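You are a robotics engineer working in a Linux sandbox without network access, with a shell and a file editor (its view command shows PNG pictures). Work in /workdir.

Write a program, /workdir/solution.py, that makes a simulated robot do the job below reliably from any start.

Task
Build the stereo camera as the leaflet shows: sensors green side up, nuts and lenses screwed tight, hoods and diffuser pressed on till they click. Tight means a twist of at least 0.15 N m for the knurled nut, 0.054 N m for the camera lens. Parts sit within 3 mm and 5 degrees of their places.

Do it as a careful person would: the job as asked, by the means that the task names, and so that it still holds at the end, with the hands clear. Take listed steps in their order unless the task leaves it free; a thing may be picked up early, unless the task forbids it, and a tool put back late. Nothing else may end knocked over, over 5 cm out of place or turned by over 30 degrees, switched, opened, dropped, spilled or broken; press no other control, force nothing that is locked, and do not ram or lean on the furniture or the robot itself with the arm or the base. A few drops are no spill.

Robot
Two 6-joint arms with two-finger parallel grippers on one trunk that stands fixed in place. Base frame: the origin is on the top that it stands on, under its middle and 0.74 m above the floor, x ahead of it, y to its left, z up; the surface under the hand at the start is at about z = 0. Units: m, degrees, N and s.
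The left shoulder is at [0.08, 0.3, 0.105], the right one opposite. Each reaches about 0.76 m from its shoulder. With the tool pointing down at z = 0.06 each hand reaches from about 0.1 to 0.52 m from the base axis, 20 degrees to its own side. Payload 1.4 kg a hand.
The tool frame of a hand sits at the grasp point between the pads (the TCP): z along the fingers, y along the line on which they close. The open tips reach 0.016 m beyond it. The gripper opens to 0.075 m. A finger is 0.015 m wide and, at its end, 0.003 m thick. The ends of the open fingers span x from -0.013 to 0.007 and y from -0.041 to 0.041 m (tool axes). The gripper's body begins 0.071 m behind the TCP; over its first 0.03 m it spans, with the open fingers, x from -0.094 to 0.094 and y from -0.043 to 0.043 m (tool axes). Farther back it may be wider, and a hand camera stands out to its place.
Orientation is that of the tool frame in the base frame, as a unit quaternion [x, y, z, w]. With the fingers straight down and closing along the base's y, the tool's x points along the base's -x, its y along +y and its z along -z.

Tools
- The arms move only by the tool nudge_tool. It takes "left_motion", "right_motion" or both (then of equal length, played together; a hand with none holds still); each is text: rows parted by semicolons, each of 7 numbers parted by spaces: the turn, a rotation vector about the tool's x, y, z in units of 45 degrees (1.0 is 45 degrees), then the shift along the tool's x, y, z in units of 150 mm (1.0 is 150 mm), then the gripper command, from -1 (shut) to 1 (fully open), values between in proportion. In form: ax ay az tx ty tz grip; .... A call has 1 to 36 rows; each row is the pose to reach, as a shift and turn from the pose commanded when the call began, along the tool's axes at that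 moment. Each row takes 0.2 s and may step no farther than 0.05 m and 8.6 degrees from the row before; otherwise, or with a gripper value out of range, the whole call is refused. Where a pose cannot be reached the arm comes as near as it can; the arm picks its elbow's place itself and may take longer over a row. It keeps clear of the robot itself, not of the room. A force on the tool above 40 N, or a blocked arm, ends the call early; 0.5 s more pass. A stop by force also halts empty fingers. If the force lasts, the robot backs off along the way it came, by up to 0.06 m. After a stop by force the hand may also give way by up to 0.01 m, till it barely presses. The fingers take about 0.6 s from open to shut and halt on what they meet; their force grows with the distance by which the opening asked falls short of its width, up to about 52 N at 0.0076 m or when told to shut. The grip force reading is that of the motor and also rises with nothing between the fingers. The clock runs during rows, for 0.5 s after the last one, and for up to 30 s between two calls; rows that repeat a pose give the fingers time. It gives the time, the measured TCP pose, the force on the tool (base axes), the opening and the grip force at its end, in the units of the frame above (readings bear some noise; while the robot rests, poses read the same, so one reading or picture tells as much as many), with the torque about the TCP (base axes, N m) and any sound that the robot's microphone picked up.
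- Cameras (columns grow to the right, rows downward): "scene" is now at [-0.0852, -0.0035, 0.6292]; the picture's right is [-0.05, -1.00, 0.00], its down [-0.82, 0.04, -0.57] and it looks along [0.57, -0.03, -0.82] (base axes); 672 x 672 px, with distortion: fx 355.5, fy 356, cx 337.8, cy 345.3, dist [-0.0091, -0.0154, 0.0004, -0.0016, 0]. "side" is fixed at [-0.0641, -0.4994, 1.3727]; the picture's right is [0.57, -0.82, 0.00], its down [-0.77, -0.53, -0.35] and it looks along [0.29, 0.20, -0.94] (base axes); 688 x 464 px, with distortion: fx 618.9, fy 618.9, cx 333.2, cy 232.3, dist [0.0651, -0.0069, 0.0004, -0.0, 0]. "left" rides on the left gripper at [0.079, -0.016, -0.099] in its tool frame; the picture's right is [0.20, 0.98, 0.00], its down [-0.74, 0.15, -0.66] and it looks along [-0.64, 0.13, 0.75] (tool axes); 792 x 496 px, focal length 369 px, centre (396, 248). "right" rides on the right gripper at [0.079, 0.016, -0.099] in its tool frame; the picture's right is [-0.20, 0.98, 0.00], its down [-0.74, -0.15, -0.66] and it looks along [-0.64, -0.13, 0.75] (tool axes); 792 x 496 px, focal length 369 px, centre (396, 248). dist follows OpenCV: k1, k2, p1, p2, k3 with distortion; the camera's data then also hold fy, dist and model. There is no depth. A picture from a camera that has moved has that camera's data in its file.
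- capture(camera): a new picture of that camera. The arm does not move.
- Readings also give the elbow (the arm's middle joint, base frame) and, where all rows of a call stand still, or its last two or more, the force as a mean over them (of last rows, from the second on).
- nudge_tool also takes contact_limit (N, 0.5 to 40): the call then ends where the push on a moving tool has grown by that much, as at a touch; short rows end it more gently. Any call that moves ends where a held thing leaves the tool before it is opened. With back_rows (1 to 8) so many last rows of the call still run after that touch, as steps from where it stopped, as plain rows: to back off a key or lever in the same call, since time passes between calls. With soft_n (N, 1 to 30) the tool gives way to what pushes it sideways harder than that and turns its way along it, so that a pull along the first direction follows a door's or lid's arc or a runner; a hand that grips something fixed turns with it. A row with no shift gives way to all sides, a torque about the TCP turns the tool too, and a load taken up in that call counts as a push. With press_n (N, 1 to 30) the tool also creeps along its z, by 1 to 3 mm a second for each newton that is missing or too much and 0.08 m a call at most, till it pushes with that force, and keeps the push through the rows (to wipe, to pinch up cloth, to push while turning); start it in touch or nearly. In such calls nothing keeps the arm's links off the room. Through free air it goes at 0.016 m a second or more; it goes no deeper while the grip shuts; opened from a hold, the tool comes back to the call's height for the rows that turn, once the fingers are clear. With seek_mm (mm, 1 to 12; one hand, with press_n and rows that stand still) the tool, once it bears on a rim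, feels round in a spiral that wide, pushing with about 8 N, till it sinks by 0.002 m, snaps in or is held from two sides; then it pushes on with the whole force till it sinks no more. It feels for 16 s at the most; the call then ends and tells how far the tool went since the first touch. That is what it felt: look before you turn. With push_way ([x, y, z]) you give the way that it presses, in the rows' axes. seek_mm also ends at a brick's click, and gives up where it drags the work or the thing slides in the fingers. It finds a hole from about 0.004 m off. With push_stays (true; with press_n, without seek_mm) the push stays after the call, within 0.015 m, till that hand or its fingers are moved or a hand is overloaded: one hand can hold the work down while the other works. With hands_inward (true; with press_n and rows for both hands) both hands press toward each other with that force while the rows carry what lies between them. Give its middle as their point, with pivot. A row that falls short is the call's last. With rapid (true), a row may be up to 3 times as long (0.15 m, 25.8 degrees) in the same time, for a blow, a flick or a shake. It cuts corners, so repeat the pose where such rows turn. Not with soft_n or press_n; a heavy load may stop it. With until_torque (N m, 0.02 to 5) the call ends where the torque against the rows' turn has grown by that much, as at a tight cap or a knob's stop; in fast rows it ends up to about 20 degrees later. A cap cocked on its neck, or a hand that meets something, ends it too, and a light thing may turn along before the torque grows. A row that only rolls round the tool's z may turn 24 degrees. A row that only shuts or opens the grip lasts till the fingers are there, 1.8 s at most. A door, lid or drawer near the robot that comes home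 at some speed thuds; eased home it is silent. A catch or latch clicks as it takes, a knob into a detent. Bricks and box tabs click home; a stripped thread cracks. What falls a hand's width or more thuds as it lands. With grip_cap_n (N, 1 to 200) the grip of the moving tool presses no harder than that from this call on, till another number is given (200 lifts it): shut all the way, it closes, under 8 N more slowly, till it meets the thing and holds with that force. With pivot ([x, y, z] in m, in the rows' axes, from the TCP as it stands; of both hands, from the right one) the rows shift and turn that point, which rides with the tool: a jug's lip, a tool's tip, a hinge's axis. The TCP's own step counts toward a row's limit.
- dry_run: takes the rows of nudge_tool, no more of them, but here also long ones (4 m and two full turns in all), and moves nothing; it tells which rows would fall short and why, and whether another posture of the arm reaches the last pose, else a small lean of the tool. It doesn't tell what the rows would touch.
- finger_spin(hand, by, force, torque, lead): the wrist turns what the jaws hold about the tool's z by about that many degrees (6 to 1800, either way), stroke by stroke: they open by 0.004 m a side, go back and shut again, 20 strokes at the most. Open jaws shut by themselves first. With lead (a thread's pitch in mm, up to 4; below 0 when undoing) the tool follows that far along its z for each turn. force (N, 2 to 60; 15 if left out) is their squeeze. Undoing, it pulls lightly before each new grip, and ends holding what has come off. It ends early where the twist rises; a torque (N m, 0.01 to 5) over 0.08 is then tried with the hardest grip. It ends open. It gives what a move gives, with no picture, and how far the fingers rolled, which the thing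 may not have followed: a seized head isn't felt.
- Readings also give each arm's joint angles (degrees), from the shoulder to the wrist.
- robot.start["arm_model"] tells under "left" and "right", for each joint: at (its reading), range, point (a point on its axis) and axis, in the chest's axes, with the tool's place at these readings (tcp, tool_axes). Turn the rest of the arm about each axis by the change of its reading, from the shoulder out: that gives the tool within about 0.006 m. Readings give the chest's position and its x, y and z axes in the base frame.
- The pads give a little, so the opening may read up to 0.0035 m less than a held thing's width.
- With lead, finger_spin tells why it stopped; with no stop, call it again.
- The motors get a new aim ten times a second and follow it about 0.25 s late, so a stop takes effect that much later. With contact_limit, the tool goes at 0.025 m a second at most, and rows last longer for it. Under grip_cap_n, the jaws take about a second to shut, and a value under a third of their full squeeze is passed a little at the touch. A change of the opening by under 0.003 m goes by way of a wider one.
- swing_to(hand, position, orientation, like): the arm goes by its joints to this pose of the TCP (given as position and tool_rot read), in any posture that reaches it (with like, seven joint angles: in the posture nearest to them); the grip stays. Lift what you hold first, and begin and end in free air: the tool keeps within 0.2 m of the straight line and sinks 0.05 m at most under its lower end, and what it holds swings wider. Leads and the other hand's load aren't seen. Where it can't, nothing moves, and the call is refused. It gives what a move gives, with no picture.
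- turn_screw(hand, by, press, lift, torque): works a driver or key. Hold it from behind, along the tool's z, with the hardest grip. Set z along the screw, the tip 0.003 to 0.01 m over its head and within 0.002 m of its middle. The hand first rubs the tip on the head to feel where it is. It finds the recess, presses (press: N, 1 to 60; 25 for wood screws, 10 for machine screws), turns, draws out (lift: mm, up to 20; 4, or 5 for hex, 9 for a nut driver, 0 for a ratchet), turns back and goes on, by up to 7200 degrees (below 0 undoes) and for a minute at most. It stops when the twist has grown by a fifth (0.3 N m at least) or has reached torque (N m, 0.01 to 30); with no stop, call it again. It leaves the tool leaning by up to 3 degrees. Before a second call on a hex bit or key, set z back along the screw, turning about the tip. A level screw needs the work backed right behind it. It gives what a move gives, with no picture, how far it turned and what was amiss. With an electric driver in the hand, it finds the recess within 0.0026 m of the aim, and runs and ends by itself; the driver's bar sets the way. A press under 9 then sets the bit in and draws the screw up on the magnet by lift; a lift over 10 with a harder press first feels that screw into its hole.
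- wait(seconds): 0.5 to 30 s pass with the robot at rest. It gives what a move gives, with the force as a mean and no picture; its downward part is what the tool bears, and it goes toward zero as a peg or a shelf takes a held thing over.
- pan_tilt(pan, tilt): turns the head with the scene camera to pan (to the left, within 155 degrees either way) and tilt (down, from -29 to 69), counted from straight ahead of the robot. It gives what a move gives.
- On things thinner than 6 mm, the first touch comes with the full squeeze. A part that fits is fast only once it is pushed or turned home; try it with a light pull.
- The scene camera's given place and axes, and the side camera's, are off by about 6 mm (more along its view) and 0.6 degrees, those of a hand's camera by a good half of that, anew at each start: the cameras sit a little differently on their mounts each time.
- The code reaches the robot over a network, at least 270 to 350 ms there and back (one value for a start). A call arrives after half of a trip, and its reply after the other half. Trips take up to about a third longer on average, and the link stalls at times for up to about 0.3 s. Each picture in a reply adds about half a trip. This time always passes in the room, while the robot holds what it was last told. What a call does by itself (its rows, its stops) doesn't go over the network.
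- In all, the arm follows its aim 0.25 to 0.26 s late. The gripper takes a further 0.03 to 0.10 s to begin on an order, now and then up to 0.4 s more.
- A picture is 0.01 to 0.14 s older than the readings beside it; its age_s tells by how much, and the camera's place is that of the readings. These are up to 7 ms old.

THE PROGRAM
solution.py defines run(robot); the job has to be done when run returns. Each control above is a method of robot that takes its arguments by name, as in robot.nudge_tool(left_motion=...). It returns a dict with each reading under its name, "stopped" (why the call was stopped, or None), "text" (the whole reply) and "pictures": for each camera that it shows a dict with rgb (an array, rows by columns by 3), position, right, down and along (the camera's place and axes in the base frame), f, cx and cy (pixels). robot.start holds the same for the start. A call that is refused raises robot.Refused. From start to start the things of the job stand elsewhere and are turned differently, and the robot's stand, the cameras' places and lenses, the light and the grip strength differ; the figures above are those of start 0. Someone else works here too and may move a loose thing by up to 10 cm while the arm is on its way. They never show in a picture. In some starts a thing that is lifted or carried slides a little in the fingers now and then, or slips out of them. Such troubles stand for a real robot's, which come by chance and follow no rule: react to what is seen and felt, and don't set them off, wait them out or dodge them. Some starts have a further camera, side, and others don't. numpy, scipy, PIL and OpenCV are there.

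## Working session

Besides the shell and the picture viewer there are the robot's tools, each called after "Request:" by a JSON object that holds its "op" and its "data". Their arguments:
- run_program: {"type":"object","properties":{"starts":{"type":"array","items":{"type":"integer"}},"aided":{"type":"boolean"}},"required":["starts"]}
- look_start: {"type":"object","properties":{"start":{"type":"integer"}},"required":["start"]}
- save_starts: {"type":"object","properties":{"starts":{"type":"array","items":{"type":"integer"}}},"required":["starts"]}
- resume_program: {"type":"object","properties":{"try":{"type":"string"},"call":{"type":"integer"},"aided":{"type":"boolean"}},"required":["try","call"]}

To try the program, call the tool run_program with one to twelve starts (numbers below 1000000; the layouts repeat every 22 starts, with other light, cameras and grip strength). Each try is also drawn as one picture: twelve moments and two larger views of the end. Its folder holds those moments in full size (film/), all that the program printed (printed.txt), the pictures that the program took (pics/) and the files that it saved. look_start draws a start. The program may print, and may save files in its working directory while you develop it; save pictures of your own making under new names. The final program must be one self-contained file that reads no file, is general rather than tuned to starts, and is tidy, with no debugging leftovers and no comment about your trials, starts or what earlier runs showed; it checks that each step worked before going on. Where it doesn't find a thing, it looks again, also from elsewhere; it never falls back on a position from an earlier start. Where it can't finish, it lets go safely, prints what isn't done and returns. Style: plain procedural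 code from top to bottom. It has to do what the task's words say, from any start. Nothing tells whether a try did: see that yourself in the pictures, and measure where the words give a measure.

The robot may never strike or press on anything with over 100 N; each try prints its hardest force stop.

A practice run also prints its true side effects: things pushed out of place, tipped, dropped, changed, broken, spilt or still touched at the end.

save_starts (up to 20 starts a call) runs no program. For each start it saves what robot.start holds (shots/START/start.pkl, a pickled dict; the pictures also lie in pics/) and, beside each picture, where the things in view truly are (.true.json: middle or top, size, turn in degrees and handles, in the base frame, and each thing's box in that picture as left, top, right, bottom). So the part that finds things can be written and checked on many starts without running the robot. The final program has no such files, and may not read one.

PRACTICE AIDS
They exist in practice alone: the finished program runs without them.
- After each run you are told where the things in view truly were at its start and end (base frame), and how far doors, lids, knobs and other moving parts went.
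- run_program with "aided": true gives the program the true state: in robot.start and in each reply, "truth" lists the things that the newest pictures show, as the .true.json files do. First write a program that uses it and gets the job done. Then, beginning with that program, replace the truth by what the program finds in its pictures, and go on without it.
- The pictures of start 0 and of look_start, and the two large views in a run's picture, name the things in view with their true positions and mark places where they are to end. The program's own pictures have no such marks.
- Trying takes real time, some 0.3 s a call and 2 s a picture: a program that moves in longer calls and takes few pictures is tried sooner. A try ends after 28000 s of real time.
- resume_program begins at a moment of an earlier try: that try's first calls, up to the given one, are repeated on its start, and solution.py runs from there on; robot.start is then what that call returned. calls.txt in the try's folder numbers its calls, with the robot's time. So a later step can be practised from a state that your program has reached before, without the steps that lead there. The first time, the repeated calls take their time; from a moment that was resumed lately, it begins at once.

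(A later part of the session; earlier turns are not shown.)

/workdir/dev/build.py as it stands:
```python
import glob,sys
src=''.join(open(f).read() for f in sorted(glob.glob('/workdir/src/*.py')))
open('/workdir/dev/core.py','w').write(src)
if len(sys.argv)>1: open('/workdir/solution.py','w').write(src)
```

```bash
cd /workdir; cut -c1-200 runs/064_start316/out.txt | head -70
```

```text
[77 702s] ===== front plate 0 cpu0 12:59
[77 702s]  plan left pitch 0 q6 36 w55.6 cost inf False (392.5 -30.0 26.5) trust 0.71
[77 702s] drag (392.5 -30.0 14.0 0.0 0.0 -1.3) 0.706695363358796
[88 728s] tip (392.3 -55.4 11.0) (1.4 0.4 1.1)
[89 728s] T(392.0 -45.0 18.0)y0t6 | T(395.0 19.0 27.0)y179t0
[90 731s] dragged (392.4 -58.5 11.7 -10.7 -1.4 -1.8)
[91 731s]   MOVED orange front plate (392.0 -40.0 15.0) tilt 22 from (391.0 -29.0 18.0)
[91 731s] T(392.0 -40.0 15.0)y1t22 | T(395.0 19.0 27.0)y179t0
[91 731s]  plan right pitch 17 q6 -43 w55.6 cost 4.4 True (390.0 -56.0 24.6) trust 0.71
[95 735s]  observe right True 2 of 9
[95 735s]   holds True 0.89 (394.0 -44.2 9.5) tilt 22
[95 735s]  plan left pitch 22 q6 36 w55.6 cost inf False (393.8 -39.5 28.1) trust 0.71
[95 735s] drag (394.0 -44.2 9.5 -22.0 -0.6 1.3) 0.706695363358796
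[103 754s] tip (394.9 -68.8 10.3) (-2.1 -0.9 -1.3)
[104 754s] T(395.0 -58.0 15.0)y0t22 | T(395.0 19.0 27.0)y179t0
[105 757s] dragged (395.3 -71.4 9.3 -21.3 -0.8 0.8)
[106 757s]   MOVED orange front plate (394.0 -58.0 15.0) tilt 22 from (392.0 -40.0 15.0)
[106 757s] T(394.0 -58.0 15.0)y0t22 | T(395.0 19.0 27.0)y179t0
[106 757s]  plan left pitch 25 q6 43 w55.6 cost 6.2 True (393.0 -66.6 28.6) trust 0.71
[113 771s]  observe left True 2 of 9
[113 771s]   holds True 0.87 (397.0 -61.2 13.9) tilt 22
[113 771s]  plan left pitch -22 q6 35 w55.6 cost inf False (397.1 -56.6 28.6) trust 0.71
[113 771s] drag (397.0 -61.2 13.9 -21.8 0.5 0.1) 0.706695363358796
[125 802s] tip (382.8 -78.1 12.8) (-0.5 0.4 -0.2)
[126 802s] T(381.0 -71.0 14.0)y-1t21 | T(395.0 19.0 27.0)y179t0
[127 805s] dragged (378.4 -82.0 9.8 -21.9 -0.3 -0.5)
[128 805s]   MOVED orange front plate (380.0 -72.0 14.0) tilt 21 from (394.0 -58.0 15.0)
[128 805s] T(380.0 -72.0 14.0)y-1t21 | T(395.0 19.0 27.0)y179t0
[128 805s]  plan left pitch 25 q6 43 w55.6 cost 6.1 True (376.2 -77.0 29.0) trust 0.71
[133 816s]  observe left True 1 of 9
[133 816s]   holds True 0.67 (378.3 -77.7 11.0) tilt 21
[133 816s] SETBACK no front plate was where it seemed to be ['body', 'run', 'build_in', 'pick', 'approach']
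Setback with the front plate: no front plate was where it seemed to be
[141 830s] round nut84@348,158 nut87@310,-170 hood86@552,116 lens70@614,152 plat71@378,-78 diff85@502,-171 hood85@694,162 lens75@627,-210 plat100@397,16
[141 830s] ===== front plate 0 cpu11 13:02
[141 830s]  plan right pitch 24 q6 -44 w55.6 cost 5.0 True (376.2 -73.0 28.7) trust 0.71
[145 840s]  observe right True 2 of 9
[145 840s]   holds True 0.85 (381.5 -76.8 9.4) tilt 21
[145 840s]  plan right pitch 24 q6 -44 w55.6 cost 4.5 True (379.5 -72.1 28.7) trust 0.71
[159 859s]  picked open 55.0 su 0.89 (-0.9 0.1 -5.9 0.3 -0.0 0.1)
[163 863s]   work (0.1 1.8 1.0 0.2 -0.3 -0.4) su 0.82
[164 866s]   MOVED orange front plate (395.0 15.0 71.0) tilt 1 from (391.0 -29.0 18.0)
[164 866s]   lined (-1.6 -2.4 28.3 -0.3 0.3 0.2) F(-1.7 -2.1 -2.3) sag 6.8
[169 876s]   lower 9.0 (-1.5 -1.3 15.5 -0.0 0.0 -0.1) F(1.4 -0.2 5.4) aim (0.0 0.0)
[175 889s]   lower 9.0 (0.3 -0.7 1.8 -0.7 0.7 -0.1) F(1.4 0.9 -1.0) aim (1.5 0.4)
[176 890s]   lower -6.0 (0.4 -0.5 -1.4 -0.2 0.2 -0.1) F(1.4 1.4 4.5) aim (1.1 -0.0)
[177 890s]   held True (-1.4 0.8 -0.4) along 1.4 across 0.9
[180 894s]   MOVED orange front plate (396.0 18.0 42.0) tilt 1 from (395.0 15.0 71.0)
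[180 894s]   in seat -0.14
[180 894s]   seen z -0.14 su 0.88
[180 894s] end cpu13
```

```bash
cd /workdir && python dev/build.py 1 && python dev/lint.py; cp solution.py dev/solution_065.py; wc solution.py; python -m py_compile solution.py && echo ok; diff dev/solution_057.py solution.py
```

```text
unused top ['run']
no doc []
fields never read []
2623 lines
  2622  16974 129331 solution.py
ok
1204,1207c1204,1210
<     """Lifts the hand till it is above everything."""
<     poses = ladder(space, arm, true_pose(arm, arm.command), hull_of(arm, arm.opening, arm.load), way)
<     if len(poses) > 1:
<         follow(world, arm, poses[:0:-2][::-1])
---
>     """Lifts the hand till it is above everything. Where it is stopped, it backs out, or else slants outward."""
>     out = (arm.command[:3, 3] - arm_base(arm.hand)) * (1, 1, 0)
>     for way in (way, -arm.command[:3, 2], 0.8 * UP + 0.6 * out / length(out)):
>         poses = ladder(space, arm, true_pose(arm, arm.command), hull_of(arm, arm.opening, arm.load), way)
>         if len(poses) < 2 or play(world, arm, [reading_for(arm, T) for T in poses[:0:-2][::-1]]):
>             return
>     raise Setback("the arm was stopped on its way")
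1582a1586,1594
> def fit_leaning(world, view, kind, T):
>     """The best fit of a plate near T that lies flat on the table or leans with one long edge on it."""
>     guesses = [pose(*T[:3, 3], yaw_of(T)) @ twist((0, aside, 0, roll * DEG, 0, 0))
>                for roll in (-20, 0, 20) for aside in (-8, 8)]
>     return max((fit_shape(view, kind.shape, resting_on(view, kind, guess, 0), part_sigma(kind, 4, 5 * DEG),
>                           the_work(world), search=25, reaches=(6, 4, 3, 2, 1.5)) for guess in guesses),
>                key=lambda fit: fit[1])
> 
> 
1591,1592c1603,1607
<     T, support, _ = fits[-1] if fits[-1][1] > fits[0][1] + 0.1 else fits[0]
<     return levelled(kind, T), support
---
>     best = fits[-1] if fits[-1][1] > fits[0][1] + 0.1 else fits[0]
>     if kind.name == "front plate" and best[1] < 0.7:
>         fit = fit_leaning(world, view, kind, T)
>         best = fit if fit[1] > max(best[1] + 0.12, 0.7) else best
>     return levelled(kind, best[0]), best[1]
2006c2021
<             draw_near(world, plan.thing)
---
>             (drag_aside if step.kind.name == "front plate" else draw_near)(world, plan.thing)
2229a2245,2283
> def roomier_place(world, space, thing):
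>     """The short shift after which the front plate is best taken."""
>     T, crowded = thing.spot.pose, widened(space.tight, 16) > 0
>     under = apply(T, np.mgrid[-125:125:26j, -27:27:7j, :1].reshape(3, -1).T)
> 
>     def drawback(shift):
>         moved = Record(kind=thing.kind, spot=Record(pose=pose(*shift) @ T))
>         costs = [best_pick(space, arm, moved, load, 0).cost
>                  for pitch in PITCHES[:3] for arm, load in grips(world, world.to_do[0][0], pitch, T[2, 3])]
>         return min(*costs, 8) + 20 * np.mean(map_at(crowded, under + shift)) + length(shift) / 20
> 
>     return min((distance * about(2, yaw_of(T) + bearing)[:, 0]
>                 for distance in (25, 40) for bearing in np.arange(0, 360, 45) * DEG), key=drawback)
> 
> 
> def drag_aside(world, thing):
>     """Drags a front plate that has no room for a finger beside it, with the shut fingers in its middle hole."""
>     space, hole = obstacles(world, thing, idle=True), thing.spot.pose[:3, 3]
>     shift, plans = roomier_place(world, space, thing), []
>     for arm, yaw, pitch in itertools.product(world.arms.values(), np.arange(0, 360, 15) * DEG, PITCHES[:5]):
>         way = [pose(*share * shift) @ grip_at(hole[:2], hole[2] + 0.5, yaw, pitch) for share in (0, 0.5, 1.1, 1)]
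>         cost = strain(space, arm, [*way, raised(way[0], 15)], hull_of(arm, 1))
>         plans.append((cost + abs(way[0][:3, 0] @ shift) / 20 + 5 * abs(pitch), arm, way))
>     cost, arm, way = min(plans, key=lambda plan: plan[0])
>     support = 0
>     if cost < np.inf:
>         follow(world, arm, go_over(world, arm, [way[0], raised(way[0], 20)], 1), step=6)
>         T, support = refit(world, look(world, arm), thing, 10)
>     if support < 0.45:
>         give_up(world, thing)
>         raise Setback(f"the {thing.kind.name} is out of reach")
>     way = [pose(*T[:3, 3] - hole) @ U for U in way]
>     follow(world, arm, [raised(way[0], 9)], step=3)
>     settle(world, arm, raised(way[0], 9))
>     follow(world, arm, way, step=1.5)
>     thing.spot = Record(pose=pose(*shift) @ T)
>     rise(world, obstacles(world), arm)
> 
> 
2407,2408c2461,2462
< def seen_in_seat(world, arm, step, place, heights):
<     """Looks at a part in its seat; returns the seat's pose and the part's height over it."""
---
> def find_in_seat(world, arm, step, place, heights, doubts=(0.3,)):
>     """Looks for a part at these heights over its seat; returns the seat's pose and the part's height, or None."""
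2411d2464
<     sigma = (0.3, 0.3, 3, 0.3 * DEG, 0.3 * DEG, DEG if step.kind.period else 1e-3)
2413,2416c2466,2479
<     T, support, _ = max((fit_shape(view, step.kind.shape, raised(seat, z), sigma, others) for z in heights),
<                         key=lambda fit: fit[1])
<     if support < 0.35:
<         world.placed, world.lost = False, Record(kind=step.kind, pose=seat)
---
>     for doubt in doubts:
>         sigma = (doubt, doubt, 3, 0.3 * DEG, 0.3 * DEG, DEG if step.kind.period else 1e-3)
>         T, support, _ = max((fit_shape(view, step.kind.shape, raised(seat, z), sigma, others, search=4 * int(doubt))
>                              for z in heights), key=lambda fit: fit[1])
>         if support > 0.32 + 0.12 * doubt:
>             return seat, np.clip((inverse(seat) @ T)[2, 3], min(heights) - 3, max(heights) + 3)
>     return None
> 
> 
> def seen_in_seat(world, arm, step, place, heights):
>     """find_in_seat(), for a part that counts as lost if it does not show."""
>     found = find_in_seat(world, arm, step, place, heights, (0.3, 2) if step.fix == "screw" else (0.3,))
>     if not found:
>         world.placed, world.lost = False, Record(kind=step.kind, pose=seat_of(world, step, place))
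2418c2481
<     return seat, (inverse(seat) @ T)[2, 3]
---
>     return found
2436c2499,2502
<     """Turns a part that sits on its thread down, stroke by stroke, till it is tight."""
---
>     """Turns a part that sits on its thread down, stroke by stroke, till it is tight.
> 
>     A picture may put it a little too high, so it also counts as tight if it has gone down and then stalls twice.
>     """
2446a2513
>     highest, stalls = step.stop, 0
2448c2515
<         seat, height = seen_in_seat(world, arm, step, place, height + np.array([-1.5, 0, 1]))
---
>         seat, height = find_in_seat(world, arm, step, place, height + np.array([-1.5, 0, 1])) or (seat, height)
2455c2522
<         turned, tight = stroke(world, arm, step, tool_at, plan.span, height < 1.8)
---
>         turned, tight = stroke(world, arm, step, tool_at, plan.span, height < 1.8 or stalls > 0)
2457,2458c2524,2528
<         if tight and seen_in_seat(world, arm, step, place, (-1, 0, 1))[1] < 1:
<             return
---
>         highest, stalls = max(highest, height), (stalls + 1) * (tight and turned < 50 * DEG)
>         if tight:
>             _, now = find_in_seat(world, arm, step, place, (-1, 0, 1)) or (seat, height)
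>             if now < 1 or stalls >= 2 and min(now, height) < highest - 0.4 * step.stop:
>                 return
2461c2531,2533
<     raise Setback(f"the {step.kind.name} did not come tight")
---
>         if stalls >= 4:
>             break
>     raise Setback(f"the {step.kind.name} did not come down tight")
```

```bash
cd /workdir && grep -n "^def fit_shape" -A8 solution.py; grep -n "^def play" -A32 solution.py; sed -n 2458,2536p solution.py
```

```text
514:def fit_shape(view, shape, T, sigma, others=(), **options):
515-    return fit_edges(view, lambda U: visible_edges(view, shape, U, others), T, sigma, **options)
516-
517-
518-def finger_points(opening, side):
519-    return (FINGER + (0, opening / 2, 0)) * (1, side, 1)
520-
521-
522-def finger_edges(view, opening, T):
586:def play(world, arm, commands, opening=None, step=40.0, **options):
587-    """Moves the tool through commanded poses, by at most step a row. False if it was stopped."""
588-    if opening is not None:
589-        arm.grip = np.clip(opening / 37.5 - 1, -1, 1)
590-    angle = (22 if options.get("rapid") else 8) * DEG
591-    poses = [T for A, B in zip([arm.command, *commands], commands) for T in straight(A, B, step, angle)]
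592-    for first in range(0, len(poses), 36):
593-        reply = note(world, world.robot.nudge_tool(**motion(arm, poses[first:first + 36]), **options))
594-        arm.command, fell_short = poses[first:first + 36][-1], any("out of reach" in key for key in reply)
595-        if reply["stopped"]:
596-            for either in world.arms.values():
597-                either.command, either.aim_is_exact = either.reading, False
598-        elif fell_short:
599-            take_aim(world, arm, arm.reading)
600-        if arm.load and (arm.opening < arm.load.width - 6 or "left the tool" in str(reply["stopped"])):
601-            world.lost, arm.load = Record(kind=arm.load.kind, pose=tool_pose(arm) @ arm.load.pose), None
602-            play(world, arm, [arm.command] * 3)
603-            raise Setback("the part left the fingers")
604-        if reply["stopped"] or fell_short:
605-            return False
606-    return True
607-
608-
609:def play_through(world, arm, commands, **options):
610-    if not play(world, arm, commands, **options):
611-        raise Setback("the arm was stopped on its way")
612-
613-
614-def follow(world, arm, poses, **options):
615-    """Moves the tool through true poses."""
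616-    play_through(world, arm, [reading_for(arm, T) for T in poses], **options)
617-
618-
619-def settle(world, arm, goal, within=0.6, tries=3):
620-    """Shakes off the joints' friction till the fingertips stand over where they do at the goal."""
621-    command, wanted = arm.command, reading_for(arm, goal)
622-    for attempt in range(tries):
623-        if length((apply(arm.reading, (0, 0, TIP)) - apply(wanted, (0, 0, TIP)))[:2]) < within:
624-            break
625-        lack = untwist(inverse(arm.reading) @ wanted) * (1 + 0.4 * attempt)
626-        beyond = [command @ twist(share * lack) for share in (1, 0.7, 0.4)]
627-        beyond = [T for T in beyond if slack(joints_for(arm.hand, T)) > -DEG]
628-        play_through(world, arm, beyond[:1] * 2 + [command])
629-
630-
631-def set_opening(world, arm, opening, **options):
632-    play(world, arm, [arm.command], opening, **options)
633-
634-
635-def take_aim(world, arm, T):
636-    """Makes T, which lies close by, the commanded pose. After a stop, readings tell that pose only roughly."""
637-    arm.command, arm.aim_is_exact = T, True
638-    note(world, world.robot.swing_to(hand=arm.hand, position=list(T[:3, 3] / 1000), like=arm.joints,
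639-                                     orientation=list(Rotation.from_matrix(T[:3, :3]).as_quat())))
640-
641-
    let_go(world, arm)


def find_in_seat(world, arm, step, place, heights, doubts=(0.3,)):
    """Looks for a part at these heights over its seat; returns the seat's pose and the part's height, or None."""
    view, home = look(world, arm), pose(place, 0, step.home)
    seat = find_work(world, view, [(step.kind.shape, raised(seat_of(world, step, place), np.mean(heights)))]) @ home
    others = [(world.work_kind.shape, seat @ inverse(home))]
    for doubt in doubts:
        sigma = (doubt, doubt, 3, 0.3 * DEG, 0.3 * DEG, DEG if step.kind.period else 1e-3)
        T, support, _ = max((fit_shape(view, step.kind.shape, raised(seat, z), sigma, others, search=4 * int(doubt))
                             for z in heights), key=lambda fit: fit[1])
        if support > 0.32 + 0.12 * doubt:
            return seat, np.clip((inverse(seat) @ T)[2, 3], min(heights) - 3, max(heights) + 3)
    return None


def seen_in_seat(world, arm, step, place, heights):
    """find_in_seat(), for a part that counts as lost if it does not show."""
    found = find_in_seat(world, arm, step, place, heights, (0.3, 2) if step.fix == "screw" else (0.3,))
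    if not found:
        world.placed, world.lost = False, Record(kind=step.kind, pose=seat_of(world, step, place))
        raise Setback(f"the {step.kind.name} is not in its seat")
    return found


def stroke(world, arm, step, tool_at, span, near_home):
    """Turns the gripped part by up to span; returns how far it did, and whether the part has come tight."""
    angles = np.linspace(0, span, 2 + int(span / ((7.5 if near_home else 15) * DEG)))[1:]
    if play(world, arm, [reading_for(arm, tool_at(angle)) for angle in angles],
            until_torque=step.tight / 2, rapid=not near_home):
        return span, arm.torque[2] >= step.tight
    turned = min(np.linspace(0, span, 200), key=lambda angle: apart(tool_at(angle), tool_pose(arm))[1])
    for turned in np.arange(turned, min(turned + 36 * DEG, span + 3 * DEG), 3 * DEG):
        follow(world, arm, [tool_at(turned)] * 3)
        if arm.torque[2] >= step.tight:
            return turned, True
    return turned, False


def screw_in(world, step, place):
    """Turns a part that sits on its thread down, stroke by stroke, till it is tight.

    A picture may put it a little too high, so it also counts as tight if it has gone down and then stalls twice.
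    """
    plan = plan_strokes(world, obstacles(world, idle=True), step, place)
    arm, seat, height = plan.arm, seat_of(world, step, place), step.stop

    def tool_at(angle):
        return raised(seat, height) @ pose(yaw=plan.start - angle) @ inverse(plan.load.pose)

    over = raised(tool_at(0), step.kind.height - step.tip + 5)
    follow(world, arm, go_over(world, arm, [tool_at(0), over], plan.load.width + ROOM), step=10)
    seat, height = seen_in_seat(world, arm, step, place, np.arange(0, step.stop + 3, 2))
    follow(world, arm, [tool_at(0)], step=4)
    highest, stalls = step.stop, 0
    for _ in range(int(12 * 2 * np.pi / plan.span)):
        seat, height = find_in_seat(world, arm, step, place, height + np.array([-1.5, 0, 1])) or (seat, height)
        follow(world, arm, [tool_at(0)], step=2)
        settle(world, arm, tool_at(0), within=1.5)
        set_opening(world, arm, 0, grip_cap_n=step.squeeze)
        if arm.opening < plan.load.width - 6:
            set_opening(world, arm, plan.load.width + ROOM)
            raise Setback(f"the fingers missed the {step.kind.name}")
        turned, tight = stroke(world, arm, step, tool_at, plan.span, height < 1.8 or stalls > 0)
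        set_opening(world, arm, plan.load.width + ROOM)
        highest, stalls = max(highest, height), (stalls + 1) * (tight and turned < 50 * DEG)
        if tight:
            _, now = find_in_seat(world, arm, step, place, (-1, 0, 1)) or (seat, height)
            if now < 1 or stalls >= 2 and min(now, height) < highest - 0.4 * step.stop:
                return
        back = np.linspace(turned, 0, 2 + int(turned / (18 * DEG)))[1:]
        follow(world, arm, [tool_at(angle) for angle in back], rapid=True)
        if stalls >= 4:
            break
    raise Setback(f"the {step.kind.name} did not come down tight")


def mark_built(world, step, place):
```

```bash
cd /workdir && grep -n "^def fit_edges" -A12 solution.py
```

```text
487:def fit_edges(view, edges_at, T, sigma, search=0, reaches=(4, 3, 2, 2, 1.5)):
488-    """Moves T, by about sigma in its own axes, till the edges_at(T) lie on the picture's.
489-
490-    Returns the pose, the share of the edges that was found, and the pose's covariance.
491-    """
492-    prior, start = np.diag(1 / np.square(sigma)), T
493-    support, covariance = 0.0, np.diag(np.square(sigma))
494-    for reach in ([None] if search else []) + list(reaches):
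495-        points, pixels, normals = edges_at(T)
496-        if len(points) < 12:
497-            return start, 0.0, covariance
498-        if reach is None:
499-            offsets, clear = normals @ best_shift(view, pixels, normals, search)[0], np.ones(len(points))
```

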